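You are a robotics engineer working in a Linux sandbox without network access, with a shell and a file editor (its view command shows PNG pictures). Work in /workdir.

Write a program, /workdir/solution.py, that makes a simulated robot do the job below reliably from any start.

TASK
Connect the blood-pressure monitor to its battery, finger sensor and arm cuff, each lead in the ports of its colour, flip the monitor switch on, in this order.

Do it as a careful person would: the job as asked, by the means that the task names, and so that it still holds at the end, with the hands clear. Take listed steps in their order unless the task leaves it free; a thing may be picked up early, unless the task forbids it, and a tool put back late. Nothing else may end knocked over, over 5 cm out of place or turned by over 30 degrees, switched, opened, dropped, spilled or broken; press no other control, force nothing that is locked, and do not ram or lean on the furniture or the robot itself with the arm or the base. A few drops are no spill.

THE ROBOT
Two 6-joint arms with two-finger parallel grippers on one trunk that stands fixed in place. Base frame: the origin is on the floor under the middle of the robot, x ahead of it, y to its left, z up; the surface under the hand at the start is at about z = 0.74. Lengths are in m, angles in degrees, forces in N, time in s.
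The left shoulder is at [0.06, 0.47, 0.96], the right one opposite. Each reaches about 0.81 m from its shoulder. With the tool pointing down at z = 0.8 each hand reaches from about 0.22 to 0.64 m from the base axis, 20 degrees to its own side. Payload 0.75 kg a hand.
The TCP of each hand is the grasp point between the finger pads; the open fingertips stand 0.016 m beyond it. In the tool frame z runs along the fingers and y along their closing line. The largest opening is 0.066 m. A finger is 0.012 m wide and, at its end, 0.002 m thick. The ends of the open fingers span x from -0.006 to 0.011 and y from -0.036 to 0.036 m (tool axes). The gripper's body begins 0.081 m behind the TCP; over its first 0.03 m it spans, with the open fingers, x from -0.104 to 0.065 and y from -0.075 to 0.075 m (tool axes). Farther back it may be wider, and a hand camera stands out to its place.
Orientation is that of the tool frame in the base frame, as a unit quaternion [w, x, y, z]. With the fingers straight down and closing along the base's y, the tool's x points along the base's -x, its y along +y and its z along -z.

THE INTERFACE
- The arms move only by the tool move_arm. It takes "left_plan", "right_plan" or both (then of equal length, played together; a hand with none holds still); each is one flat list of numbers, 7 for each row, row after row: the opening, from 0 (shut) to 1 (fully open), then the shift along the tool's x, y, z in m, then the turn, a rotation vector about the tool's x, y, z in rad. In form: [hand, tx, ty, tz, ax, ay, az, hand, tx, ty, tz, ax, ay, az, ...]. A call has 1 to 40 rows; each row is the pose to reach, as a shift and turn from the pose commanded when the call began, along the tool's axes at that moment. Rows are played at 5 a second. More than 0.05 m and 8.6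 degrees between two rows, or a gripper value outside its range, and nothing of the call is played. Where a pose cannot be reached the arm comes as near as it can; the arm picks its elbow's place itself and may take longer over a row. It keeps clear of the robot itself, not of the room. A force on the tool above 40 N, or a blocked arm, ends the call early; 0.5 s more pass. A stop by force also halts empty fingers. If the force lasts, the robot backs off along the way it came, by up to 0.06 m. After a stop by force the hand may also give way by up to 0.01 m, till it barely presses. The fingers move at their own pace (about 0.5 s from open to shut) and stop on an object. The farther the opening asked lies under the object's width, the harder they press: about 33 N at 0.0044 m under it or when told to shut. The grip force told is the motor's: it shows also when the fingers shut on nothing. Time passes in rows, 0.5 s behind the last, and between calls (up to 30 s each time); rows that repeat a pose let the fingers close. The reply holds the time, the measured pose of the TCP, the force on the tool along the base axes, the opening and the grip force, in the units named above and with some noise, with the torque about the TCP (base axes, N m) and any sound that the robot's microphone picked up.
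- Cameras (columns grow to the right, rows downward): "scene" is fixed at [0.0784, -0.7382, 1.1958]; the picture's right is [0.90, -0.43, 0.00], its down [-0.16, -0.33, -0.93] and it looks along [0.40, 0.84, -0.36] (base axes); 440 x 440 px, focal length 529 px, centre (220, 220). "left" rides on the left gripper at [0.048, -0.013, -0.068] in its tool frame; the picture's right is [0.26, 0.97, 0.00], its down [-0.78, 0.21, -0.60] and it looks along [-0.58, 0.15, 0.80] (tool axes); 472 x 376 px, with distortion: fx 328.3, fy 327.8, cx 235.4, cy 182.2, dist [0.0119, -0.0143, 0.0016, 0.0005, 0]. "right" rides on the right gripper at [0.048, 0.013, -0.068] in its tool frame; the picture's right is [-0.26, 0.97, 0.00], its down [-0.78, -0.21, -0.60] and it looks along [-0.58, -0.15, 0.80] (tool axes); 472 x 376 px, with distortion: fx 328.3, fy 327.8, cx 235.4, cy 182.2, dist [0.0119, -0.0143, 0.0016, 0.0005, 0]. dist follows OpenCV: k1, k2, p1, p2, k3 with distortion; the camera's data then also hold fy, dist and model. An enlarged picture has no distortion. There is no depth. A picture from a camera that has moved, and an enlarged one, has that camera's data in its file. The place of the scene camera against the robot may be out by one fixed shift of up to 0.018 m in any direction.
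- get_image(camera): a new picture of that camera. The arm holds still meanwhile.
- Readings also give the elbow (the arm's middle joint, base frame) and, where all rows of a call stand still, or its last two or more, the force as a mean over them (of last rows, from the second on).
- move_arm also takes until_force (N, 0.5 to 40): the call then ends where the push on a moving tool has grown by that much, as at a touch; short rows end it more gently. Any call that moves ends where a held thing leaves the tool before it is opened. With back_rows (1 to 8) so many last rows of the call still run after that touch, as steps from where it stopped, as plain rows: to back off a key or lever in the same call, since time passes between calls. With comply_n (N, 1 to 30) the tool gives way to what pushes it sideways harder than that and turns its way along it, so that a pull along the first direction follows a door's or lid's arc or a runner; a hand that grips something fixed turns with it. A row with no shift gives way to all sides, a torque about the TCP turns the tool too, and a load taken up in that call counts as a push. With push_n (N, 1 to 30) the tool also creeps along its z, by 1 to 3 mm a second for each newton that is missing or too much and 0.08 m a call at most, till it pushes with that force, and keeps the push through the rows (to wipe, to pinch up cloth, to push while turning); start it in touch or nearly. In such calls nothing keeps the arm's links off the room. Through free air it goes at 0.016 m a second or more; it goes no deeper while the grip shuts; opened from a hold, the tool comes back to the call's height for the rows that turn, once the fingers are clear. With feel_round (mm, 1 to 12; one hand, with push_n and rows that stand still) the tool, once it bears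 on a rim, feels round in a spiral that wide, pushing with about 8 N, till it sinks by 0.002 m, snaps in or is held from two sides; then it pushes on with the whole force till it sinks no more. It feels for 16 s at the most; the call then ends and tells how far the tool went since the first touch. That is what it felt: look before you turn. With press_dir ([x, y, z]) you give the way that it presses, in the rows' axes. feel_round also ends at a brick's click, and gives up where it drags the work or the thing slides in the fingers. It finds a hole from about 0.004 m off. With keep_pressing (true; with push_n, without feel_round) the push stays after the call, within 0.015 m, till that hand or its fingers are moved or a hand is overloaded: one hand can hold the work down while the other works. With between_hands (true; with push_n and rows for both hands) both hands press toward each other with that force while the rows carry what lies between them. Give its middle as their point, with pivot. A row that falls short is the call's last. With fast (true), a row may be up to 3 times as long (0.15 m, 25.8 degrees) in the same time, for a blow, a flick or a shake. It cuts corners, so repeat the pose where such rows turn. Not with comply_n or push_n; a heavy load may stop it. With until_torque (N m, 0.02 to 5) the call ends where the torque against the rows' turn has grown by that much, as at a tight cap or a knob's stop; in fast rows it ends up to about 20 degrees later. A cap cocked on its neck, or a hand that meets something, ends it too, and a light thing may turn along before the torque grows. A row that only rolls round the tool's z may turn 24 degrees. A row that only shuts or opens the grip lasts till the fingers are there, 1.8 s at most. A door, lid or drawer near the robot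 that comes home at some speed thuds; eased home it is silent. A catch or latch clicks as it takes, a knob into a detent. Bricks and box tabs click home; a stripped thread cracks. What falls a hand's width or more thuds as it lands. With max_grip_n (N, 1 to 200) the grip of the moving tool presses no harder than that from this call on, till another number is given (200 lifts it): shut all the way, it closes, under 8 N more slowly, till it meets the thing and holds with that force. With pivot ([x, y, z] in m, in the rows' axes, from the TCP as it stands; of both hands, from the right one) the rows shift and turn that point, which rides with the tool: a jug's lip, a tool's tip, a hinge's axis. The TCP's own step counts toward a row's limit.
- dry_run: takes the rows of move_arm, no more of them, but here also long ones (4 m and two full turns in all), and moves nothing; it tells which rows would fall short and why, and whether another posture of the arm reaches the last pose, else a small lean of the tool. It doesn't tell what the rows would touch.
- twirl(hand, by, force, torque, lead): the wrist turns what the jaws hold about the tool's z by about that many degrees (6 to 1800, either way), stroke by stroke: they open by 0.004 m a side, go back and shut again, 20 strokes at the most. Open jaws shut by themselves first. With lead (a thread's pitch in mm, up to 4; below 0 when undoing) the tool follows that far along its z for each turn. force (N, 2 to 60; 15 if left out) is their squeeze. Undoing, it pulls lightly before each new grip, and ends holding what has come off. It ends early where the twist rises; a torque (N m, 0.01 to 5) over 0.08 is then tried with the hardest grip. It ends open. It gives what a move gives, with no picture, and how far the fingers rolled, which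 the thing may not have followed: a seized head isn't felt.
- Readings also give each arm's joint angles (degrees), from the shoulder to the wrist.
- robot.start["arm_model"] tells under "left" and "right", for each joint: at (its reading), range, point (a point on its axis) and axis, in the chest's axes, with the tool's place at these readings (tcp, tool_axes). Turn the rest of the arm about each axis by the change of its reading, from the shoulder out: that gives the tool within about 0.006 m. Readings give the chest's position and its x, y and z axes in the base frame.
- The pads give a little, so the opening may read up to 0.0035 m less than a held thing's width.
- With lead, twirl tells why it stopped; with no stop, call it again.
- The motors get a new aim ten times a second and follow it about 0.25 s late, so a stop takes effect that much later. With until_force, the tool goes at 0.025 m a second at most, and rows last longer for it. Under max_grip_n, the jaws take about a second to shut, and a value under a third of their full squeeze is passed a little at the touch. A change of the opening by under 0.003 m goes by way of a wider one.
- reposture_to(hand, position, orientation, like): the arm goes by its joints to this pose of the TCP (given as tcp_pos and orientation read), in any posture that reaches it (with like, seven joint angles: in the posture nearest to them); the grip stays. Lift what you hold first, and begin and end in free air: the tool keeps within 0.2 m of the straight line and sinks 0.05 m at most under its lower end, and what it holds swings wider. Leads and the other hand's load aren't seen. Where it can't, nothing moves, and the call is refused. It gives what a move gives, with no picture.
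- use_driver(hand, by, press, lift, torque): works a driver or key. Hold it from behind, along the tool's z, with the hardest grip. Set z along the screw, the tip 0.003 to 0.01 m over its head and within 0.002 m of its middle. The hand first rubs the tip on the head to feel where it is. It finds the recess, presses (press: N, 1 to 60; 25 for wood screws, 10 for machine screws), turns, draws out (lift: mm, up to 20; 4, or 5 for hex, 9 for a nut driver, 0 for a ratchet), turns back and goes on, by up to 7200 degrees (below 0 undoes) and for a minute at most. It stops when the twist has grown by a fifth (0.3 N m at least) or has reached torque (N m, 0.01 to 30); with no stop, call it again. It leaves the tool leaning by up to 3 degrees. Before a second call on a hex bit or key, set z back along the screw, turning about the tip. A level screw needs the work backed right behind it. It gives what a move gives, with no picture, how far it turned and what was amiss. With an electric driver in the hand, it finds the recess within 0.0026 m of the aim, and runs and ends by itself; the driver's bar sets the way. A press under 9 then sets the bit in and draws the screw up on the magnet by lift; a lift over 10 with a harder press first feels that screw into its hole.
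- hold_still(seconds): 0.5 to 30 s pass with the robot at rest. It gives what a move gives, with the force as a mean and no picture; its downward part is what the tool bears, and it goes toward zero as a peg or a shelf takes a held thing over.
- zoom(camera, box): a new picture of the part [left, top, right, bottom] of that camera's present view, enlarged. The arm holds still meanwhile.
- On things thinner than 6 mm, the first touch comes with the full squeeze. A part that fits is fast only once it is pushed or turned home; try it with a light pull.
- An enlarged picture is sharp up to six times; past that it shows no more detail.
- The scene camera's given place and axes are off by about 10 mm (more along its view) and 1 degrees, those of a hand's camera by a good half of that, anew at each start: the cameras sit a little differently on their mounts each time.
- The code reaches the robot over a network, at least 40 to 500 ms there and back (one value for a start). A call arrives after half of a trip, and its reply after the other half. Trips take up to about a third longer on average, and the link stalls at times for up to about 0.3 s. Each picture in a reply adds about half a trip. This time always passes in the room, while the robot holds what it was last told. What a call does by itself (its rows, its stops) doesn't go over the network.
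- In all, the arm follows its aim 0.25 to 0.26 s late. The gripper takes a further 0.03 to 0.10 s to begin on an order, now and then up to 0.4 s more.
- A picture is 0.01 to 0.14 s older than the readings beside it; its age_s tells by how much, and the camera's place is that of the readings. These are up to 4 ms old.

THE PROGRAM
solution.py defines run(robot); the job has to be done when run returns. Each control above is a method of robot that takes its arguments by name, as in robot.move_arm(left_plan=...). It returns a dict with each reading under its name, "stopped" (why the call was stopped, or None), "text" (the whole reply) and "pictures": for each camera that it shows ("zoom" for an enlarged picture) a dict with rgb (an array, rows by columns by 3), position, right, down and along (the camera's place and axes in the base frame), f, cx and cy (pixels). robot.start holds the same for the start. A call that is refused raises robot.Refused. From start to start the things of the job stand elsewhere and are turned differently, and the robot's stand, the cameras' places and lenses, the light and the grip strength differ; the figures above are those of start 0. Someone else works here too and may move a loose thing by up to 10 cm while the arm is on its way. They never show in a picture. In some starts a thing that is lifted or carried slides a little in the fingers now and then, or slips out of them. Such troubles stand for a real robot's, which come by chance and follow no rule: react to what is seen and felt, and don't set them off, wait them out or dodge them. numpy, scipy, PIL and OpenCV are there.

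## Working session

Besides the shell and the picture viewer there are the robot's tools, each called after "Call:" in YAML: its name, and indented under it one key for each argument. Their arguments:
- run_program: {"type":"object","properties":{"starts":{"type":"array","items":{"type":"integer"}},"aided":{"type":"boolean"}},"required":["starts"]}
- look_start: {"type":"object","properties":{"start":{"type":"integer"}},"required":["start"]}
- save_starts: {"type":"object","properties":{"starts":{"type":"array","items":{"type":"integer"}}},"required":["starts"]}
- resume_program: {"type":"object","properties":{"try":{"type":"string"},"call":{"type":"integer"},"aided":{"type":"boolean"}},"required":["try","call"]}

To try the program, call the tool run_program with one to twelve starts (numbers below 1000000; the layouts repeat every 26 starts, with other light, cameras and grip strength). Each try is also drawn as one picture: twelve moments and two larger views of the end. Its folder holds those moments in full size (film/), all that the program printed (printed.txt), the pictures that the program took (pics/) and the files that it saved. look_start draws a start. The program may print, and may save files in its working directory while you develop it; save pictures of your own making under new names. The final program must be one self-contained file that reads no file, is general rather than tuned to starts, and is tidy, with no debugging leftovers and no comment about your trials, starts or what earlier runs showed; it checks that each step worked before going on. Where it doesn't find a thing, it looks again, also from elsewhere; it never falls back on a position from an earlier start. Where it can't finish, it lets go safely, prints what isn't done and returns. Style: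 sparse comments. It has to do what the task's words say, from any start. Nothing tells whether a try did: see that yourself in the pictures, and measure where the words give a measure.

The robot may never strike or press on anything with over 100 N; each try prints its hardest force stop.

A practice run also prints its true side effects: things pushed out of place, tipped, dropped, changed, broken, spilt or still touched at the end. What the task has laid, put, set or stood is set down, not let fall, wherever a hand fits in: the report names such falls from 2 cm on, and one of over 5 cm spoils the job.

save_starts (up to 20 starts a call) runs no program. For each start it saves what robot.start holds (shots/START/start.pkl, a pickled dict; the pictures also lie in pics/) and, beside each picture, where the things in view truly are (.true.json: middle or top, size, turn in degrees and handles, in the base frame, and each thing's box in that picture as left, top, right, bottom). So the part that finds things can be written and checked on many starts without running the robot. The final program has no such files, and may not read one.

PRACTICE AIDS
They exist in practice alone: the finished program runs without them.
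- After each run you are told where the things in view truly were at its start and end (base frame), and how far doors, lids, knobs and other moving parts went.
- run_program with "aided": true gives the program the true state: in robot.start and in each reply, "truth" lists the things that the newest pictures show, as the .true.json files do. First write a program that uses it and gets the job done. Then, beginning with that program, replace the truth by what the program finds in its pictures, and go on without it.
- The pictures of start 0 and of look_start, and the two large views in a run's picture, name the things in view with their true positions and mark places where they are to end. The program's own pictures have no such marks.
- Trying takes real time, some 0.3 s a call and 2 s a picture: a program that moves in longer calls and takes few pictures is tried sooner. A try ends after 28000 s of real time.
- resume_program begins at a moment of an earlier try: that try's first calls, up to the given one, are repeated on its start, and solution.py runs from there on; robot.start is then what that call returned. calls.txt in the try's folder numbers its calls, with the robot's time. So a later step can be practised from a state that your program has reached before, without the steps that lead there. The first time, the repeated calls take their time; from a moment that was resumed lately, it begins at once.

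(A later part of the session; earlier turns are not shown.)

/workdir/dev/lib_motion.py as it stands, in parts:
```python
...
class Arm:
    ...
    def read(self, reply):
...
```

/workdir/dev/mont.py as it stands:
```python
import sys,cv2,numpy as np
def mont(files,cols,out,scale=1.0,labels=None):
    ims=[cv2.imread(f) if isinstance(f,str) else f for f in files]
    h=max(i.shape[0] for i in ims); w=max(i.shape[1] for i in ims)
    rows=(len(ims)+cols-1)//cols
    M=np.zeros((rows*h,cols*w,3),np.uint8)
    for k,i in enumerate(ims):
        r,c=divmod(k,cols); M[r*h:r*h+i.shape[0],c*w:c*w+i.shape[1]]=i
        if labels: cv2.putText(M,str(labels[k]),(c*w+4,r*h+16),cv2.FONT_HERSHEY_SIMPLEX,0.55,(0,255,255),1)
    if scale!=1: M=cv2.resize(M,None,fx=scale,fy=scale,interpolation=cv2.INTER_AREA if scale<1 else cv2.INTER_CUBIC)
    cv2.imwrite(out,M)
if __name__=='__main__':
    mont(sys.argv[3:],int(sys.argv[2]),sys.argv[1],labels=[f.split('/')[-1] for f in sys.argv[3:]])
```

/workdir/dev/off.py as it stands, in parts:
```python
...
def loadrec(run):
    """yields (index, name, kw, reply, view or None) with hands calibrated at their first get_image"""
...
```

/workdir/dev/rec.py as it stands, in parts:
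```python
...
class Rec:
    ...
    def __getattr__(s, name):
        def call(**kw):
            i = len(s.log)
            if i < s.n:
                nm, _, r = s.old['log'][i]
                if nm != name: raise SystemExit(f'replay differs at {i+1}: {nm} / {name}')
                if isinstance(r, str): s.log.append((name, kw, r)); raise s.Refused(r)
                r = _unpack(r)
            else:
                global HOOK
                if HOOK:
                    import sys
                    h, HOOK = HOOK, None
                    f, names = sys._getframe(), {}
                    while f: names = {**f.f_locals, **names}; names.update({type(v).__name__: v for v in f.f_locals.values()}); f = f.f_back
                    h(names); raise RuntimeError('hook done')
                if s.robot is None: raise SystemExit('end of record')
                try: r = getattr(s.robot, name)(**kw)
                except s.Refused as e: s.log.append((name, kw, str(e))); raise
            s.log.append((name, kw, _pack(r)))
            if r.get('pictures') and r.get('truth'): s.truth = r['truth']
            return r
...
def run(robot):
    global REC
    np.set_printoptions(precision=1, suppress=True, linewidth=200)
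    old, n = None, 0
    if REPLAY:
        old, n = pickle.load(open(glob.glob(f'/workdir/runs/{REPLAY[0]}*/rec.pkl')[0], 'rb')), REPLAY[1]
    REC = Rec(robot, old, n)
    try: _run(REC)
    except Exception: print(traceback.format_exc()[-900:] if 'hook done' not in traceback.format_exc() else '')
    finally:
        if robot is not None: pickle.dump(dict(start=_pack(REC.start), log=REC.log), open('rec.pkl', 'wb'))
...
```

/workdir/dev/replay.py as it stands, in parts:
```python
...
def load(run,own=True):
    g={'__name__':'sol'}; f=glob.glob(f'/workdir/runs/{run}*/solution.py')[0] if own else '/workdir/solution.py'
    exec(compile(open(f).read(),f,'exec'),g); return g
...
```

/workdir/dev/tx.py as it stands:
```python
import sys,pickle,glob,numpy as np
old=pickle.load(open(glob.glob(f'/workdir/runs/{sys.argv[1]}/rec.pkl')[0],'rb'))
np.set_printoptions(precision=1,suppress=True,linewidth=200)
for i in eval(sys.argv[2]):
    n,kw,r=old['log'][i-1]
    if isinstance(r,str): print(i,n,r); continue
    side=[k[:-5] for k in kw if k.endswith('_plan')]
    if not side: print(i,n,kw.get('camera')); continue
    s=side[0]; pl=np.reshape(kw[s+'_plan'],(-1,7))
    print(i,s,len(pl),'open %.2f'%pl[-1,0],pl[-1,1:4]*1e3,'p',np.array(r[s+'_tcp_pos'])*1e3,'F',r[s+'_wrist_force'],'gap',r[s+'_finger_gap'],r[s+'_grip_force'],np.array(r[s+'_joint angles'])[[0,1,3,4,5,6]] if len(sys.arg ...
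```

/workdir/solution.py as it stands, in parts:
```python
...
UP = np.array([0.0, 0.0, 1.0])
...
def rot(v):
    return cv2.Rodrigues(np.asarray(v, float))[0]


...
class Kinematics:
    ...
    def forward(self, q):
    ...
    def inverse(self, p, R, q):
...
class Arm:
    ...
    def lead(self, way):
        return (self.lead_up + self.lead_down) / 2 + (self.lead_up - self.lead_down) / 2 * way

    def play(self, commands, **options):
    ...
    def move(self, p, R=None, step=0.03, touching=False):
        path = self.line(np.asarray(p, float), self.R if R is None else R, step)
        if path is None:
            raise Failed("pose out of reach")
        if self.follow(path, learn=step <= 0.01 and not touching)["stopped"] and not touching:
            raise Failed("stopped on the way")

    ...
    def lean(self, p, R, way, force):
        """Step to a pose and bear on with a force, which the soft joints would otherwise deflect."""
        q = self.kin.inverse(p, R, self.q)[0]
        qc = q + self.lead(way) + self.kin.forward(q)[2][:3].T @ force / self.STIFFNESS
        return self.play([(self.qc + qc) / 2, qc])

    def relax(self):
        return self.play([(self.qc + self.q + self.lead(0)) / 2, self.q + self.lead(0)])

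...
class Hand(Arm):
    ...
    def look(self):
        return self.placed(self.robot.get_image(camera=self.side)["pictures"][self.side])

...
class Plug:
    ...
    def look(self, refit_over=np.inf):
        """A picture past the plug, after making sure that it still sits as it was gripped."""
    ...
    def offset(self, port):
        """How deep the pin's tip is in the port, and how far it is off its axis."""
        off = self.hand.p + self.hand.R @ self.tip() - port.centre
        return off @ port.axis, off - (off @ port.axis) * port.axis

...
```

View /workdir/dev/m.png

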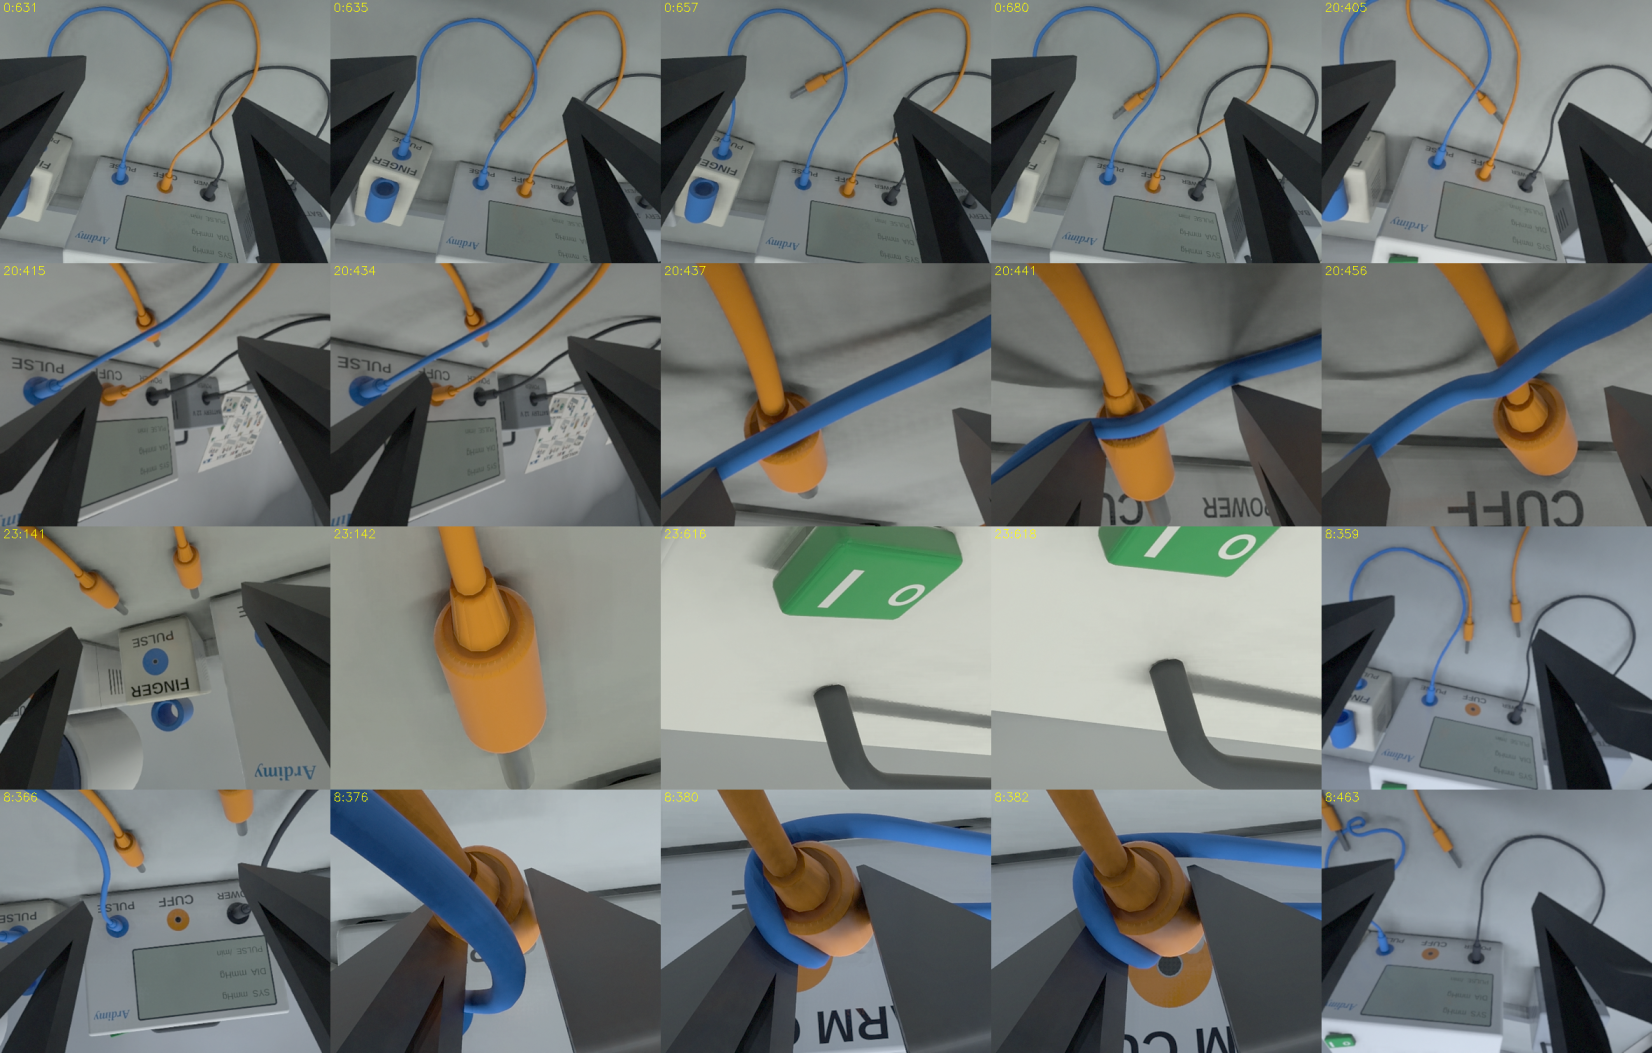

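```bash
cd /workdir/dev; cat > pp.py <<'E'
import sys,re,glob
for run in [r for a in sys.argv[2:] for r in sorted(glob.glob(f'/workdir/runs/{a}'))]:
    o=''
    for l in open(f'{run}/notes.txt').read().split('\n'):
        w=l.split()
        if len(w)<2: continue
        if w[1]=='==': col=w[2]
        if w[1]=='port': y=re.search(r'\[(.*?)\]',l)[1].split()[1]
        if w[1]=='aim': o=''
        if w[1]=='feed' and float(w[2])>-1.5: o+=' '+w[2]; a=re.search(r'\[(.*?)\]',l)[1].split()[1:]
        if w[1]=='push': o+=f' {w[2]}:{w[3]}'; b=re.search(r'\[(.*?)\]',l)[1].split()[1:]
        if (w[1]=='MISS' or 'snap' in l) and o:
            if col in sys.argv[1]: print(run.split('start')[1],w[0],col[:3],y.split('.')[0],'MISS' if w[1]=='MISS' else 'ok',o,'|',*a,'|',*b)
            o=''
E
python3 pp.py blue "016_*"; python3 pp.py black,orange "016_*"
```

```text
0 251 blu -17 ok  -0.8 -0.3 1.3 1.5 1.7 2.4 2.6 3.4 4.0 4.2 4.4 2:4.9 5:5.7 8:7.6 8:9.3 8:9.9 11:10.2 14:11.7 14:13.8 | -0. -0.1 | -0.3 -0.4
0 315 blu -118 MISS  -1.3 -0.6 -0.5 -0.3 -0.2 2:0.6 5:2.5 5:3.9 5:4.4 8:6.8 8:7.0 11:7.8 14:10.7 14:21.2 14:30.2 | 0.2 -0.3 | -3.3 -2.7
0 352 blu -118 MISS  -1.1 -0.8 -0.7 0.1 0.3 0.6 0.8 2:1.5 5:3.1 5:4.4 5:5.5 5:5.7 8:6.5 11:12.5 11:19.3 11:25.6 | 0.6 -0.4 | -2.3 -0.1
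0 388 blu -118 MISS  -1.2 -1.0 -0.9 -0.6 -0.5 2:1.3 2:1.6 5:3.7 5:4.1 8:5.3 8:7.7 8:12.0 8:16.0 8:21.0 8:25.6 | 0.9 0.3 | 6.1 0.2
0 462 blu -141 MISS  -0.8 0.0 0.7 1.2 1.6 2.1 2.4 2.9 3.2 3.6 3.9 2:4.0 5:5.0 8:7.8 8:9.9 8:11.2 8:12.0 11:15.1 11:21.0 11:21.4 14:22.7 | 0.3 -0.1 | -5.5 -0.4
0 553 blu -146 ok  -1.0 0.2 0.7 0.8 1.0 1.4 1.6 1.8 2:3.0 2:4.3 2:6.3 2:7.6 2:7.9 5:8.5 8:10.3 8:12.3 8:15.3 8:18.4 8:21.5 8:24.8 | 0.5 -0.5 | 2.9 -0.6
20 268 blu -31 ok  -1.4 -1.4 -0.8 0.0 1.0 1.3 1.7 2.1 2.4 2.8 2.9 2:4.2 2:5.7 2:6.4 5:7.4 8:8.5 8:9.4 11:12.0 | 0.8 0. | 2.3 0.6
20 332 blu -170 ok  -0.5 -0.2 0.5 0.7 1.1 2.0 2.2 2.7 3.1 3.5 4.3 4.4 2:5.8 2:7.2 2:7.5 5:7.9 8:8.6 11:9.9 11:12.2 11:14.1 | 0.9 -0.4 | 2.7 -0.1
23 256 blu 3 ok  -1.1 -0.0 0.5 1.5 2.1 3.0 3.2 3.5 4.3 4.5 5.2 2:8.1 2:9.2 2:9.3 5:10.1 8:10.6 11:12.3 11:15.0 | 0.6 -0.4 | 1. -1.
23 325 blu -105 MISS  -0.7 -0.3 0.8 2.0 2.5 2.6 2.8 3.8 3.9 4.3 4.4 2:5.2 5:6.8 5:8.7 5:9.6 8:10.9 8:11.3 11:11.6 14:21.9 14:23.6 | 0.1 -0.2 | -7.8 -1.5
23 415 blu -110 MISS  0.2 0.9 1.3 1.9 2.5 3.7 4.0 4.5 2:7.7 2:9.1 2:9.3 5:9.5 8:10.7 8:13.8 8:19.2 8:23.6 | 0.3 -0.4 | 1.3 -1.3
23 450 blu -110 ok  -1.3 -0.4 0.6 0.8 0.9 1.1 2:4.5 2:7.7 2:9.2 2:9.7 5:10.2 8:11.6 8:16.0 8:20.3 | 1.1 0.6 | 3.6 -1.4
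3 410 blu 14 ok  -0.8 -0.6 -0.3 0.6 0.6 0.7 0.9 2:3.6 2:6.8 2:8.5 2:8.5 5:8.9 8:9.4 11:11.9 | 1. -0.1 | 0.7 0.9
3 481 blu -102 ok  -1.1 0.1 0.7 1.4 2.5 3.3 3.5 4.4 5.5 2:7.4 2:8.7 2:9.3 5:10.2 8:11.1 11:12.3 11:14.6 11:16.6 | -0.5 -0.5 | -0.3 -0.
8 228 blu -7 ok  -0.3 0.2 1.3 1.4 1.5 1.5 1.6 2:1.6 5:1.9 8:4.4 8:6.5 8:8.3 8:9.4 8:9.8 11:10.4 14:11.3 17:13.3 17:15.8 | 0.7 -0.4 | -0.7 0.2
8 315 blu -128 MISS  -1.2 -1.0 0.3 2.2 2.2 2.1 2.2 2:2.7 5:2.9 8:3.0 | -0.4 -1.2 | 0.1 -1.4
8 351 blu -128 ok  -0.6 -0.4 0.3 1.8 1.7 2.9 3.7 4.7 2:6.0 2:7.3 2:7.6 5:9.2 5:9.7 8:10.3 11:12.5 11:15.6 | -0.3 -0.1 | 0.3 -0.1
0 123 bla 136 ok  -1.1 -0.7 0.3 0.7 1.7 3.3 3.7 3.8 4.3 4.5 4.6 2:4.7 5:5.7 8:6.8 8:7.2 11:8.6 11:10.3 | 0.5 -0.6 | 0.4 -0.6
0 182 bla 266 ok  -0.8 -0.1 0.2 0.4 1.8 2.3 3.0 3.2 3.6 4.0 4.8 2:6.4 2:8.2 2:10.7 | 0.3 -0.9 | 0.2 -1.1
0 624 ora 62 ok  -0.3 -0.9 -0.3 0.6 2.5 3.8 3.9 4.2 5.9 2:8.7 2:10.8 2:12.2 2:12.8 5:13.7 8:15.8 8:18.5 8:20.1 8:20.4 11:20.6 14:21.1 17:24.2 17:29.4 17:31.5 | -0.3 0.3 | -0.4 -0.4
11 63 bla 166 MISS  -0.5 -0.1 0.2 1.3 1.7 2.4 2.7 2.7 2:3.3 5:3.8 8:4.4 | -0.4 -0.5 | -0.3 -0.4
11 98 bla 166 ok  -0.5 -0.2 0.0 1.2 2.1 2.2 2.4 2.5 3.3 3.4 2:4.2 5:5.2 5:6.2 5:7.5 5:8.8 | -0.5 -0.2 | -0.9 -0.1
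20 65 bla 135 ok  -1.3 -0.6 0.1 0.4 0.5 0.6 1.6 1.9 2.2 2.6 2:4.2 2:5.0 5:5.5 8:7.8 8:10.0 | -0. -0.5 | -0.1 -0.8
20 150 bla 280 ok  -0.7 0.2 0.4 1.4 1.6 1.8 2.0 2.1 2:3.3 2:4.5 2:4.8 5:6.0 5:6.3 8:8.1 8:10.3 | -0.1 -1.1 | 0.1 -2.4
20 398 ora 60 ok  -1.2 -1.1 -0.9 -0.3 1.3 1.5 1.7 3.8 5.1 2:8.5 2:10.4 2:10.6 5:11.7 5:12.4 8:14.3 8:16.8 8:17.6 11:18.1 14:18.6 17:19.5 20:21.6 20:25.3 20:29.9 | -0.4 0.6 | 0.9 0.2
20 538 ora -306 ok  -1.4 -0.8 0.5 1.0 1.3 1.4 1.8 2.2 3.6 3.8 4.0 5.4 2:7.6 2:9.7 2:10.2 5:10.7 8:12.3 8:14.1 8:16.3 8:17.9 8:18.8 11:20.6 11:23.1 11:26.3 11:28.7 | 1.3 0.5 | 5. 0.9
23 68 bla 139 ok  -1.3 -1.0 0.1 0.5 1.3 1.7 1.8 2.4 2.8 3.9 4.0 4.2 4.6 2:5.1 5:5.4 8:5.9 11:7.8 11:9.5 | 0.4 -0.8 | 0.9 -1.1
23 129 bla 271 ok  -1.2 -0.9 -0.7 1.3 1.6 1.9 2.4 2.9 3.4 3.8 4.6 2:5.0 5:5.1 8:5.5 11:7.0 11:8.0 14:9.8 | 0.1 -1.1 | 0.4 -1.5
23 523 ora 65 ok  -1.2 -0.6 0.5 0.8 1.5 2.5 2.7 3.5 5.0 2:7.3 2:10.4 2:12.1 2:14.0 2:14.9 5:17.3 5:18.4 5:18.7 8:18.9 11:19.6 14:21.2 14:24.4 14:28.8 | 0.4 -0.1 | 0.9 -1.4
23 606 ora -270 ok  -1.4 -0.9 -0.1 0.4 1.1 1.9 2.3 3.0 3.4 4.1 4.2 4.8 2:7.5 2:10.5 2:13.3 2:17.3 2:19.2 2:19.5 5:19.8 8:20.4 11:21.4 11:22.8 11:25.3 11:28.8 | 0.5 -1.3 | 1.3 -2.2
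3 103 bla 116 ok  -0.8 -0.6 0.4 0.7 1.7 2.2 2.5 3.1 3.3 3.6 3.6 2:6.0 2:7.6 2:8.5 5:10.7 | 0.6 -2.6 | 1.5 -2.4
3 281 bla 255 ok  -1.4 -0.9 -0.6 0.6 1.3 1.9 3.3 3.4 3.6 4.3 5.0 2:5.9 5:6.8 8:7.5 11:9.9 | 0.5 -0.5 | 1.2 -0.6
3 579 ora 45 ok  -1.2 -0.8 1.0 1.0 1.3 2.2 2.8 4.5 4.9 2:7.1 2:9.4 2:11.0 2:11.9 5:14.3 5:17.0 5:18.8 5:19.2 8:19.5 11:21.8 11:25.6 11:29.2 | 0.6 0. | 3.7 -1.5
3 650 ora -254 ok  -0.1 0.7 1.6 2.1 3.5 3.7 4.1 4.5 6.0 2:9.1 2:13.6 2:17.1 2:19.8 2:20.8 5:21.3 8:22.3 8:23.8 8:26.1 8:30.2 8:32.9 | -0.2 0.6 | -0.3 0.4
8 72 bla 248 ok  -1.4 -0.8 0.1 0.3 0.9 1.1 2.3 2.7 2.8 3.3 3.6 3.8 2:4.8 5:6.0 5:6.9 8:7.3 11:7.8 14:9.7 14:11.9 | -0.4 -0.8 | -0.5 -0.8
8 137 bla 117 ok  -1.4 -0.9 -0.5 0.5 0.9 1.3 2.4 2.6 3.6 3.7 3.8 4.0 2:4.5 5:5.0 8:5.1 11:5.6 14:8.0 14:9.9 | -0.2 -0.3 | -0.3 0.
8 417 ora -291 MISS  -1.1 1.5 1.9 3.4 4.6 2:6.7 2:9.3 2:10.2 5:11.0 8:11.5 11:11.8 14:13.0 14:13.7 17:16.6 17:23.2 17:27.7 17:32.3 17:33.1 20:35.1 20:40.0 | -0.7 -0.2 | -7.5 -9.7
8 433 ora -291 MISS  1.0 | -3.5 -2.1 | -7.5 -9.7
8 449 ora -291 MISS  -0.7 | -3.3 -0.6 | -7.5 -9.7
8 547 ora 30 MISS  -0.5 -0.1 1.1 1.9 2.0 2.2 2.2 2.3 2:2.6 5:2.5 8:2.9 | 0.9 -0.4 | 2.7 -4.
8 596 ora 30 MISS  -0.7 0.9 1.2 2.3 2.7 3.2 3.8 4.0 4.6 2:5.7 2:6.2 5:6.9 8:9.3 8:10.8 8:12.5 8:14.4 8:15.6 8:16.6 8:18.9 8:20.3 8:20.9 11:22.3 11:22.7 14:23.1 17:24.4 17:24.8 20:26.2 20:27.2 | 0. -1.6 | -0. 0.5
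8 640 ora 30 ok  -0.8 0.8 1.0 2.5 2.2 3.4 3.9 4.0 4.1 4.5 4.5 2:4.7 5:7.2 5:9.5 5:12.6 5:15.6 5:19.2 5:20.8 5:21.0 8:21.5 11:22.9 11:25.9 11:29.1 11:33.0 | 0.4 -0.4 | 0.6 0.4
8 713 ora -295 ok  -0.5 0.5 1.8 2.5 3.3 4.2 5.9 2:8.4 2:11.0 2:12.8 2:14.0 2:14.4 5:15.7 5:17.9 5:19.8 5:21.1 5:22.5 5:24.2 5:25.4 5:26.3 8:27.4 8:28.6 8:30.5 | 0.1 0.6 | 2.2 -0.2
```

```bash
cd /workdir; awk '$1>=305 && $1<=326' runs/016_start23/notes.txt | cut -c1-110; cat dev/h1.py dev/h2.py; cat dev/hook.sh; python3 dev/tx.py 016_start23 "range(314,326)" 1
```

```text
305 drop 0.6 11.4
305 track [ 0.   0.1 -0.2] 0.22
305   feed -0.7 [-0.1 -0.9  0.7] 0.0 [ -8.9 -12.    5.2]
306   feed -0.3 [0.  0.3 0.1] 0.4 [ -9.4 -12.3   5.4]
307   feed 0.8 [-0.   0.2  0.7] 0.1 [-10.2 -12.1   4.9]
308   feed 2.0 [-0.  -0.3 -0.4] 0.0 [ -9.2 -10.9   5. ]
309   feed 2.5 [ 0.   0.1 -0.4] 0.2 [-10.7 -13.2   4.7]
310   feed 2.6 [ 0.   0.2 -0.4] 0.9 [-11.4 -13.5   4.7]
311   feed 2.8 [ 0.   0.2 -0.4] 1.3 [-7.4 -8.   4.9]
312   feed 3.8 [ 0.   0.1 -0.5] 1.0 [-10.8 -14.3   5.4]
313   feed 3.9 [ 0.   0.2 -0.5] 1.5 [-11.5 -13.9   4.7]
314   feed 4.3 [ 0.   0.1 -0.5] 1.7 [-14.  -14.9   4.8]
315   feed 4.4 [ 0.   0.1 -0.2] 2.1 [-14.5 -14.6   4.4]
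316   push 2 5.2 [ 0.   0.2 -0.3] [-12.8  -8.8   4.9]  
317   push 5 6.8 [ 0.  -0.1 -0.6] [-12.7  -8.4   3.7]  
318   push 5 8.7 [ 0.   0.1 -0.7] [-17.2 -14.1   4.3]  
319   push 5 9.6 [ 0.1  0.3 -0.7] [-21.4 -15.6   7.4]  
320   push 8 10.9 [ 0.1  0.6 -0.7] [-21.6 -13.8   6.4]  
321   push 8 11.3 [ 0.1  1.  -0.7] [-21.6 -12.8   5.2]  
322   push 11 11.6 [ 0.1  0.5 -0.9] [-13.   -0.6   2.1]  
323   push 14 21.9 [-0.9 -7.9 -1. ] [-13.7  -6.    2.4]  
324   push 14 23.6 [-0.9 -7.8 -1.5] [-25.1  -7.6   7. ]  
325 MISS blue
from off import *
V=[]
L=loadlog('007'); V+=[(L[i][1],c) for i,c in((10,'black'),(12,'black'),(14,'black'),(25,'blue'),(27,'blue'))]
L=loadlog('008'); V+=[(L[i][1],c) for i,c in((9,'blue'),(25,'orange'))]
for run,k in(('010',[0,1]),('011',[0,4,7])):
    Z=[v for i,n,kw,r,v in loadrec(run) if n=='zoom' and v.opening==0]; V+=[(Z[j],'orange') for j in k]
ims=[]
for v,col in V:
    t=time.time(); c,tilt,q=fit_held(v,col,np.array([0.005,0,0.011]),np.radians(45)); print(col,c*1e3,np.degrees(tilt).round(1),q,round(time.time()-t,2))
    p,R,g=v.hand; w=v.moved(R.T,-R.T@p); P,o,s=rims(w,col,c,held_axis(tilt)); im=bright(v); uv=w.pixels(P); m=sample(v.finger_mask(),uv)<0.5
    dots(im,uv[s&m],(0,255,0),2); dots(im,uv[s&~m],(0,0,255),2); dots(im,w.pixels(c+held_axis(tilt)*(0.013+PLUGS[col][2])),(255,255,0),3); ims.append(im)
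mont(ims,4,'m.png',0.75)
from off import *
run=sys.argv[1]; sel=eval(sys.argv[2]); Z={i:v for i,n,kw,r,v in loadrec(run) if v}
ims=[]
for i,col in sel:
    v=Z[i]; c,tilt,q=fit_held(v,col,np.array([0.006,0,0.011]),np.radians(45),0.006,0.3); print(i,col,c*1e3,np.degrees(tilt).round(1),q)
    p,R,g=v.hand; w=v.moved(R.T,-R.T@p); P,o=rims(col,c,held_axis(tilt)); im=bright(v); uv=w.pixels(P); m=sample(v.finger_mask(),uv)<0.5
    im=cv2.resize(im,None,fx=1.5,fy=1.5,interpolation=cv2.INTER_CUBIC); uv=uv*1.5+.25
    dots(im,uv[:48],(0,255,0),1); dots(im,uv[48:],(0,0,255),1); ims.append(im[:420,130:580])
mont(ims,4,'m.png',0.85,labels=[s[0] for s in sel])
# usage: hook.sh RUN N hookfile   (old run's own code + fresh rec.py + hook)
cd /workdir; sed '/^# ---- dev only ----/,$d' runs/$1_*/solution.py > solution.py; cat dev/rec.py dev/$3 >> solution.py; echo "REPLAY=('$1',$2)" >> solution.py; python3 -m py_compile solution.py
314 right 1 open 0.00 [-0.8 -0.1  0.3] p [ 498.7 -101.5  800.5] F [-14.0, -14.9, 4.8] gap 0.0114 32.5 [ 52.2  45.   83.7 118.7 -43.6 -76.3]  
315 right 1 open 0.00 [-0.8 -0.   0.3] p [ 498.8 -101.5  800.8] F [-14.5, -14.6, 4.4] gap 0.0114 33.1 [ 52.2  45.   83.6 118.7 -43.6 -76.4]  
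316 right 2 open 0.00 [-1.9 -1.5  2.4] p [ 499.6 -101.6  800.7] F [-12.8, -8.8, 4.9] gap 0.0114 32.9 [ 52.1  45.   83.5 118.8 -43.5 -76.5]  
317 right 2 open 0.00 [-4.  -2.3  1.8] p [ 501.2 -102.1  800.6] F [-12.7, -8.4, 3.7] gap 0.0114 33.4 [ 51.8  45.1  83.4 118.9 -43.2 -77. ]  
318 right 2 open 0.00 [-1.7 -0.3  1.8] p [ 503.1 -102.2  800.7] F [-17.2, -14.1, 4.3] gap 0.0114 33.4 [ 51.6  45.2  83.  119.5 -43.2 -77.6]  
319 right 2 open 0.00 [-1.6  0.1  1.4] p [ 504.1 -102.   800.7] F [-21.4, -15.6, 7.4] gap 0.0114 32.8 [ 51.5  45.3  82.8 119.7 -43.2 -77.8]  
320 right 2 open 0.00 [-4.1 -2.1  1.8] p [ 505.4 -101.7  800.8] F [-21.6, -13.8, 6.4] gap 0.0114 33.4 [ 51.5  45.5  82.3 119.9 -43.4 -78.2]  
321 right 2 open 0.00 [-1.2  0.4  1. ] p [ 505.8 -101.5  800.8] F [-21.6, -12.8, 5.2] gap 0.0114 32.8 [ 51.5  45.6  82.2 119.9 -43.5 -78.3]  
322 right 2 open 0.00 [-3.8 -2.2  1.5] p [ 506.1 -102.   800.6] F [-13.0, -0.6, 2.1] gap 0.0114 33.1 [ 51.4  45.6  82.1 119.9 -43.5 -78.4]  
323 right 2 open 0.00 [-4.2 -2.9  2.1] p [ 515.3 -111.3  800.8] F [-13.7, -6.0, 2.4] gap 0.0114 32.8 [ 50.   45.7  82.1 119.7 -43.1 -79. ]  
324 right 2 open 0.00 [-8.9 -7.9  8.3] p [ 517.  -111.6  800.4] F [-25.1, -7.6, 7.0] gap 0.0114 32.9 [ 49.8  45.7  82.1 119.8 -42.6 -79.7]  
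325 right 2 open 0.00 [ 13.5  12.9 -15.9] p [ 517.3 -111.7  800.5] F [4.1, 7.8, -1.6] gap 0.0114 33.5 [ 49.7  45.7  82.  119.7 -42.6 -79.8]  ['heard: snap']
```

View /workdir/start0/pics/000_scene.png

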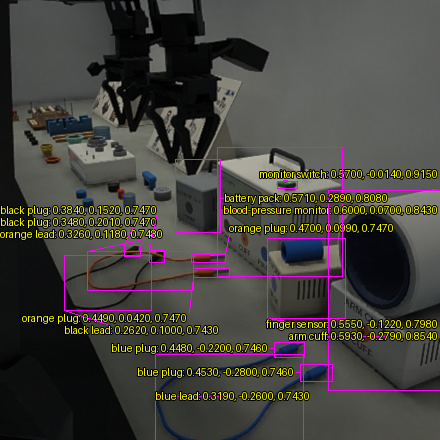

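```bash
cd /workdir/dev; cat > sn.py <<'E'
import sys,pickle,glob
for run in sorted(glob.glob(f'/workdir/runs/{sys.argv[1]}')):
    log=pickle.load(open(f'{run}/rec.pkl','rb'))['log']
    print(run[-8:],[(i+1,l[7:]) for i,(n,kw,r) in enumerate(log) if not isinstance(r,str) for l in r['text'].split('\n') if l.startswith('heard')])
E
python3 sn.py "016_*"; cat > v4.py <<'E'
from off import *
ims=[];lab=[]
for a in sys.argv[2:]:
    run,I=a.split(':'); Z={i:v for i,n,kw,r,v in loadrec(run) if v}
    for i in eval('['+I+']'):
        g=Z[i].rgb[20:290,115:385,::-1].astype(np.float32); g=np.log(g+8); lo,hi=np.percentile(g,[0.5,99.5])
        ims.append(cv2.resize(np.clip((g-lo)/(hi-lo)*255,0,255).astype(np.uint8),None,fx=2,fy=2,interpolation=cv2.INTER_CUBIC)); lab.append(f'{run[9:]}:{i}')
mont(ims,int(sys.argv[1]),'m.png',1,labels=lab)
E
python3 v4.py 3 016_start23:29,214,479,51,239,502
```

```text
6_start0 [(123, 'snap'), (182, 'snap'), (251, 'snap'), (553, 'snap'), (624, 'snap')]
_start11 [(98, 'snap')]
_start20 [(65, 'snap'), (150, 'snap'), (268, 'snap'), (332, 'snap'), (398, 'snap'), (538, 'snap'), (557, 'click')]
_start23 [(68, 'snap'), (129, 'snap'), (256, 'snap'), (325, 'snap'), (327, 'pop'), (450, 'snap'), (523, 'snap'), (606, 'snap')]
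6_start3 [(103, 'snap'), (281, 'snap'), (410, 'snap'), (481, 'snap'), (579, 'snap'), (650, 'snap'), (669, 'click')]
6_start8 [(72, 'snap'), (137, 'snap'), (228, 'snap'), (351, 'snap'), (640, 'snap'), (713, 'snap'), (731, 'click')]
```

View /workdir/dev/m.png

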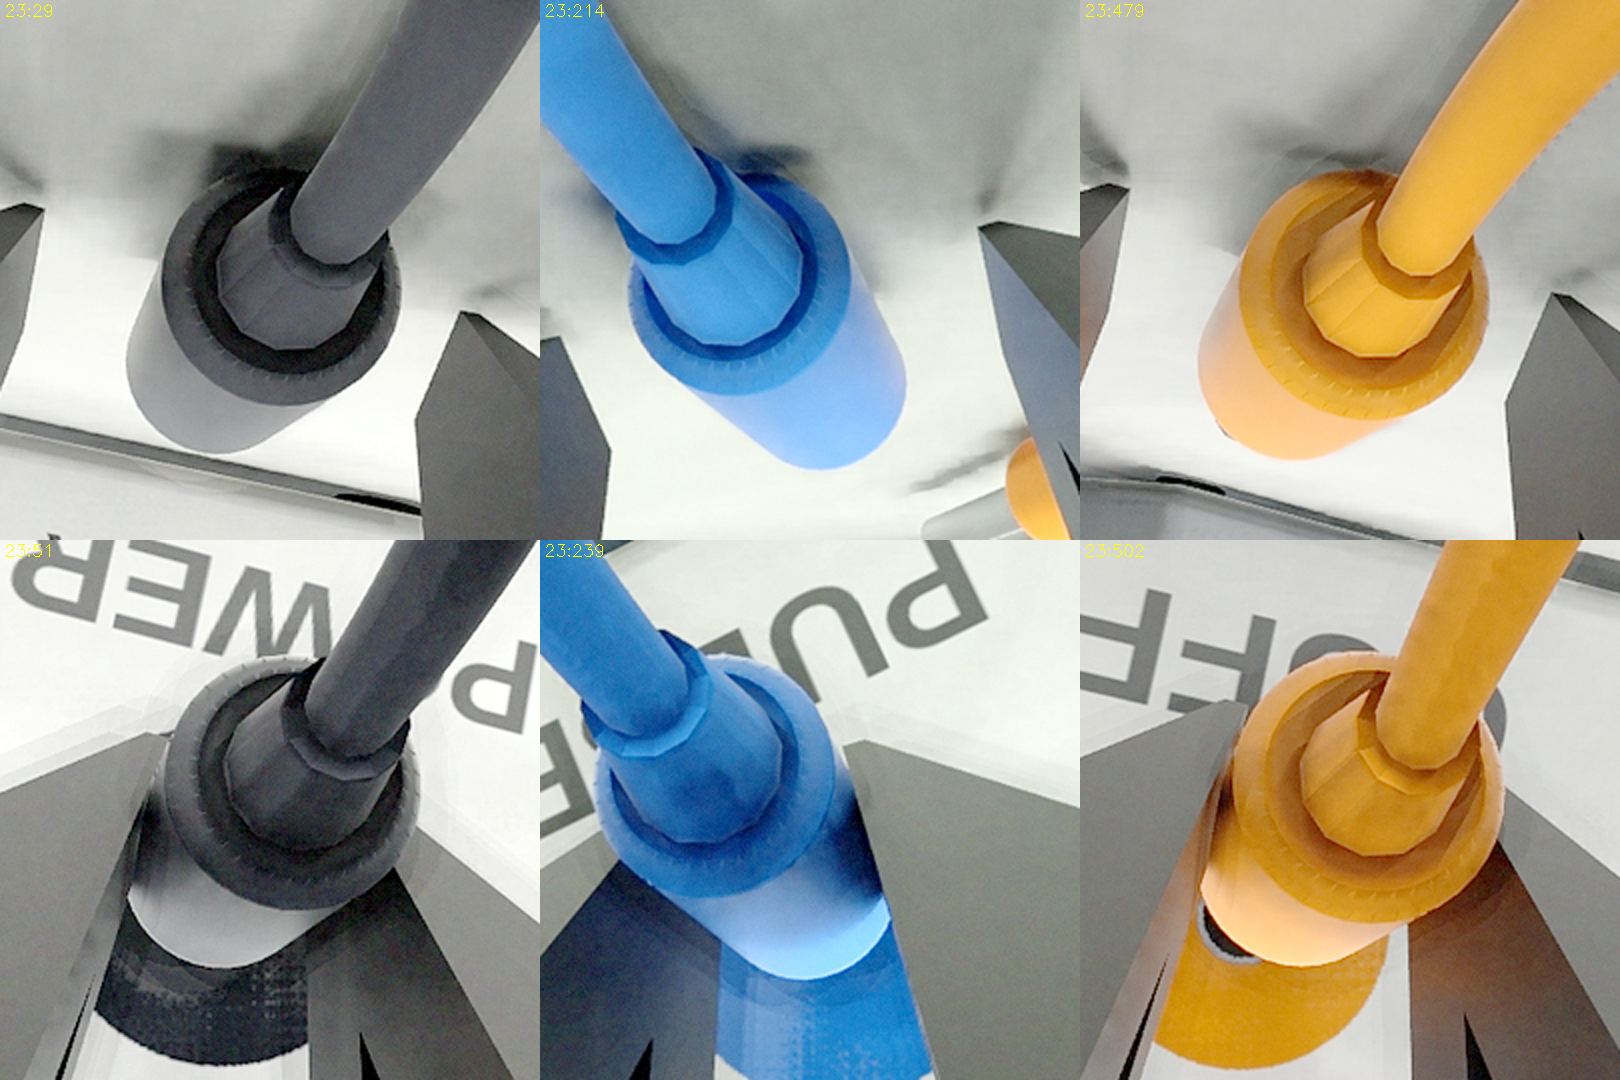

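```bash
cd /workdir; awk '$1>=399 && $1<=416' runs/016_start23/notes.txt | cut -c1-110; python3 dev/tx.py 016_start23 "range(407,416)" 1
cat > dev/hook.sh <<'E'
# usage: hook.sh RUN N hookfile   (old run's own code + fresh rec.py + hook)
cd /workdir; sed '/^# ---- dev only ----/,$d' runs/$1/solution.py > solution.py; cat dev/rec.py dev/$3 >> solution.py; echo "REPLAY=('$1',$2)" >> solution.py; python3 -m py_compile solution.py
E
sed -i "s#/workdir/runs/{REPLAY\[0\]}\*/rec.pkl#/workdir/runs/{REPLAY[0]}/rec.pkl#" dev/rec.py; cat dev/k3.py
```

```text
399 drop -0.0 11.4
399 track [ 0.   0.  -0.3] 0.23
399   feed 0.2 [-0.1 -0.6 -0.7] 0.0 [-4.7 -7.5  5.3]
400   feed 0.9 [-0.1 -0.6 -0.4] 0.2 [-2.7 -3.4  3.8]
401   feed 1.3 [-0.1 -0.9 -0.5] 0.5 [-7.1 -9.1  4.6]
402   feed 1.9 [-0.  -0.2 -0.2] 0.7 [-5.2 -6.   4.1]
403   feed 2.5 [ 0.   0.  -0.2] 0.7 [ -9.4 -10.9   6.1]
404   feed 3.7 [ 0.   0.1 -0.4] 0.2 [-10.6 -14.    5.8]
405   feed 4.0 [ 0.   0.1 -0.4] 0.7 [-10.5 -13.6   5.7]
406   feed 4.5 [ 0.1  0.3 -0.4] 0.9 [-12.  -15.4   6.3]
407   push 2 7.7 [ 0.1  0.3 -0.8] [-13.4 -12.5   7.6]  
408   push 2 9.1 [ 0.1  0.6 -0.7] [-17.7 -15.5  10.1]  
409   push 2 9.3 [ 0.2  0.8 -0.7] [-17.  -14.3   8.9]  
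410   push 5 9.5 [ 0.2  0.9 -0.7] [-16.7 -12.9   8.1]  
411   push 8 10.7 [ 0.3  1.3 -0.8] [-15.7  -9.6   7.8]  
412   push 8 13.8 [ 0.3  1.4 -1.1] [-17.  -11.1   5. ]  
413   push 8 19.2 [ 0.3  1.3 -1.3] [-16.9 -12.    5.2]  
414   push 8 23.6 [ 0.3  1.3 -1.3] [-17.5 -11.    5.5]  
415 MISS blue
407 right 2 open 0.00 [-1.1  0.2  3.1] p [ 452.4 -104.9  798.9] F [-13.4, -12.5, 7.6] gap 0.0114 33.7 [ 57.2  42.   91.  116.2 -47.4 -66.9]  
408 right 2 open 0.00 [-2.8 -0.   3.1] p [ 453.9 -104.9  799.2] F [-17.7, -15.5, 10.1] gap 0.0114 33.0 [ 57.   42.   90.7 116.5 -47.2 -67.3]  
409 right 2 open 0.00 [-0.5  0.3  0.1] p [ 454.1 -104.7  799.2] F [-17.0, -14.3, 8.9] gap 0.0114 33.0 [ 56.9  42.1  90.6 116.6 -47.2 -67.5]  
410 right 2 open 0.00 [-3.3 -1.7  1.4] p [ 454.4 -104.6  799.2] F [-16.7, -12.9, 8.1] gap 0.0114 33.2 [ 56.9  42.1  90.6 116.7 -47.1 -67.5]  
411 right 2 open 0.00 [-4.  -1.9  2.2] p [ 455.6 -104.5  799.1] F [-15.7, -9.6, 7.8] gap 0.0114 33.0 [ 56.8  42.1  90.5 116.5 -47.  -67.4]  
412 right 2 open 0.00 [-1.3  0.3  1.4] p [ 458.7 -105.   799. ] F [-17.0, -11.1, 5.0] gap 0.0114 32.7 [ 56.4  42.3  90.1 116.4 -46.8 -67.7]  
413 right 2 open 0.00 [-3.2 -0.   3.3] p [ 464.  -106.   798.9] F [-16.9, -12.0, 5.2] gap 0.0114 32.8 [ 55.9  42.7  89.5 116.4 -46.6 -68.4]  
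414 right 2 open 0.00 [-3.8 -0.2  4. ] p [ 468.3 -106.8  799.1] F [-17.5, -11.0, 5.5] gap 0.0114 32.7 [ 55.4  42.9  89.  116.4 -46.3 -68.9]  
415 right 2 open 0.00 [  3.5   7.2 -11.8] p [ 468.5 -106.7  799.1] F [3.0, 6.6, -1.2] gap 0.0114 32.5 [ 55.4  42.9  89.  116.3 -46.3 -68.7]  
from off import *
rows=[]
for s in range(26):
    class R: pass
    rb=R(); rb.start=pickle.load(open(f'/workdir/shots/{s}/start.pkl','rb'))
    m=[t for t in truth(s) if t['name'].startswith('blood')][0]; a=heading(np.radians(m['yaw']+90)); side=across(a)[0]
    out=[s,round(m['yaw']+90)]
    for hs,off,back in(('right',-.072,.0165),('left',0,.0085)):
        h=Hand(rb,hs); c=np.r_[m['centre'][:2],0.785]-0.065*a+off*side
        for roll in(0,15,25):
            Rr=rot(a*np.radians(roll)*-h.sign)@attitude(yaw_of(a),np.pi/4)
            p=h.line(c-back*a+0.011*(Rr@[-.707,0,-.707]),Rr,0.03,h.low)
            out.append(round(np.degrees(p[-1][2])) if p else None)
    rows.append(out)
for r in sorted(rows,key=lambda r:r[2] or 0)[:9]: print(r)
print(sorted(r[5] for r in rows)[:6])
print([ (t['name'],t['size']) for t in truth(0) if 'lead' not in t['name']][:12])
```

```bash
cd /workdir; cat > dev/s2.py <<'E'
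def HOOK(n):
    plug, port, way = n['Plug'], n['Port'], n['way']; hand = plug.hand; R = hand.R; a = port.axis
    def sensor():
        hand.look(); return [(t['centre'], t['yaw'], t['tilt']) for t in REC.truth if t['name'] in ('finger sensor', 'blue plug') and t['centre'][1] < -0.06]
    def show(tag):
        d, s = plug.offset(port); print(tag, round(d * 1e3, 1), s * 1e3, hand.force, hand.heard); return d
    print(sensor()); d = show('start'); p0 = hand.p.copy()
    V = VARIANT
    if V[0] == 'down':
        for f in (5, 7, 9, 11, 13, 15, 17, 19):
            for k in range(2):
                hand.lean(p0 + ((hand.p - p0) @ a + 0.001) * a, R, way, f * a - V[1] * UP); e = show(f)
                if 'snap' in hand.heard or e > 0.024: break
            if 'snap' in hand.heard or e > 0.024: break
    if V[0] == 'brisk':
        hand.relax(); hand.move(hand.p - V[1] * a, step=0.003, touching=True); show('back')
        q = hand.kin.inverse(p0 + V[2] * a, R, hand.q)[0]
        qc = q + hand.lead(way) + hand.kin.forward(q)[2][:3].T @ (V[3] * a) / hand.STIFFNESS
        hand.play([qc]); show('push')
    if V[0] == 'roll':
        for k, f in enumerate((4, 4, 6, 6, 6, 6, 8, 8, 8, 8, 10, 10)):
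            Q = rot(a * V[1] * (-1) ** k); c = p0 + R @ plug.centre + ((hand.p + hand.R @ plug.centre - p0 - R @ plug.centre) @ a + 0.001) * a
            q = hand.kin.inverse(c - Q @ R @ plug.centre, Q @ R, hand.q)[0]
            hand.lean(c - Q @ R @ plug.centre, Q @ R, np.sign(q - hand.q), f * a); e = show(f)
            if 'snap' in hand.heard or e > 0.024: break
    hand.relax(); show('relax'); print(sensor())
E
sh dev/hook.sh 016_start23 409 s2.py; echo "VARIANT=('down',5)" >> solution.py
```

```text
(no output)
```

Call:
resume_program:
  try: "016_start23"
  call: 409
  aided: true

```text
start 23: the program ran to its end; ended at 605 s after 16 calls; force stops 0; side effects: none; picture: runs/017_start23/film.png
truly, at the start (base frame, m): orange lead middle [0.307, -0.055, 0.743]; orange plug middle [0.449, -0.046, 0.747], turned -99.0 degrees; orange plug middle [0.44, -0.105, 0.747], turned -99.0 degrees; black lead middle [0.269, 0.185, 0.743]; black plug middle [0.399, 0.205, 0.747], turned -94.0 degrees; black plug middle [0.395, 0.145, 0.747], turned -94.0 degrees; blue lead middle [0.277, -0.247, 0.743]; blue plug middle [0.379, -0.159, 0.746], turned -62.0 degrees; blue plug middle [0.407, -0.212, 0.746], turned -62.0 degrees; monitor switch middle [0.544, -0.011, 0.915], turned to -10.0 degrees (shut -10.0, open 10.0); arm cuff middle [0.583, -0.277, 0.854], turned -89.0 degrees; finger sensor middle [0.589, -0.117, 0.798], turned -95.0 degrees; blood-pressure monitor middle [0.576, 0.073, 0.843], turned -92.0 degrees
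truly, at the end (base frame, m): orange lead middle [0.264, -0.018, 0.743]; orange plug middle [0.383, 0.118, 0.748], turned -54.0 degrees; orange plug middle [0.411, -0.096, 0.747], turned -104.0 degrees; black lead middle [0.376, 0.214, 0.76]; black plug middle [0.509, 0.28, 0.785], turned -84.0 degrees; black plug middle [0.498, 0.15, 0.785], turned -92.0 degrees; blue lead middle [0.335, -0.033, 0.76]; blue plug middle [0.497, 0.0, 0.785], turned -92.0 degrees; blue plug middle [0.428, -0.112, 0.784], turned -99.0 degrees; monitor switch middle [0.544, -0.011, 0.915], turned to -10.0 degrees (shut -10.0, open 10.0); finger sensor middle [0.506, -0.125, 0.798], turned -99.0 degrees; blood-pressure monitor middle [0.576, 0.073, 0.843], turned -92.0 degrees; arm cuff middle [0.583, -0.277, 0.854], turned -89.0 degrees; float dome middle [0.425, 0.46, 0.757], turned 90.0 degrees; battery pack middle [0.588, 0.287, 0.808], turned -86.0 degrees; water float middle [0.425, 0.53, 0.752], turned -90.0 degrees
truly, parts that move: monitor switch turns from -10 (shut) to 10 (open) degrees: -10 at the start, -10 to -10 on the way, -10 at the end
[([0.462, -0.112, 0.785], -100.0, 90), ([0.543, -0.125, 0.798], -99.0, 0)]
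start 9.3 [ 0.2  0.8 -0.7] [-17.  -14.3   8.9] 
5 10.4 [ 0.4  1.9 -2. ] [-9.6  1.3  8.7] 
5 10.5 [ 0.4  1.8 -2.4] [-11.2  -3.4   8.4] 
7 10.6 [ 0.4  1.9 -2.4] [-15.5  -9.6  10.6] 
7 10.7 [ 0.4  1.8 -2.5] [-17.3  -7.   10.2] 
9 11.1 [ 0.4  1.7 -2.5] [-14.7  -5.8   9.4] 
9 11.2 [ 0.4  1.8 -2.5] [-15.7  -3.8   9.8] 
11 12.2 [ 0.4  1.8 -2.7] [-18.4  -8.    8.4] 
11 13.2 [ 0.4  1.9 -2.4] [-16.6  -4.5   7.9] 
13 17.2 [ 0.1  0.2 -2.7] [-15.   -5.5   6.4] heard: snap
relax 17.1 [ 0.1  0.2 -2.7] [ 6.2  8.4 -1.9] heard: snap
[([0.469, -0.115, 0.784], -99.0, 92), ([0.545, -0.126, 0.798], -98.0, 0)]

144 FAILED stow plug not clear
153 FAILED stow plug not clear
162 FAILED stow plug not clear
325 MISS blue
329 MISS blue
338 FAILED blue port lost from sight
422 MISS blue
```

```bash
cd /workdir; sed -i "s/raise RuntimeError('hook done')/s.robot = None; raise RuntimeError('hook done')/" dev/rec.py; sed -i "s/except Exception: print/except SystemExit: pass\n    except Exception: print/; s/            print('\\\\n'.join(l for l in NOTES if any/            if not REPLAY: print('\\\\n'.join(l for l in NOTES if any/" dev/rec.py; tail -22 dev/rec.py; sh dev/hook.sh 016_start23 409 s2.py; echo "VARIANT=('down',9)" >> solution.py
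```

```text
_run = run
def run(robot):
    global REC
    np.set_printoptions(precision=1, suppress=True, linewidth=200)
    old, n = None, 0
    if REPLAY:
        old, n = pickle.load(open(glob.glob(f'/workdir/runs/{REPLAY[0]}/rec.pkl')[0], 'rb')), REPLAY[1]
    REC = Rec(robot, old, n)
    try: _run(REC)
    except SystemExit: pass
    except Exception: print(traceback.format_exc()[-900:] if 'hook done' not in traceback.format_exc() else '')
    finally:
        if robot is not None: pickle.dump(dict(start=_pack(REC.start), log=REC.log), open('rec.pkl', 'wb'))
NOTES = []
def note(*a): NOTES.append(f'{len(REC.log):3d} ' + ' '.join(str(x) for x in a))
_run2 = run
def run(robot):
    try: _run2(robot)
    finally:
        if robot is not None:
            open('notes.txt', 'w').write('\n'.join(NOTES) + '\n')
            if not REPLAY: print('\n'.join(l for l in NOTES if any(k in l for k in ('FAILED', 'taken', 'FEEL', 'MISS', 'CROSSED'))))
```

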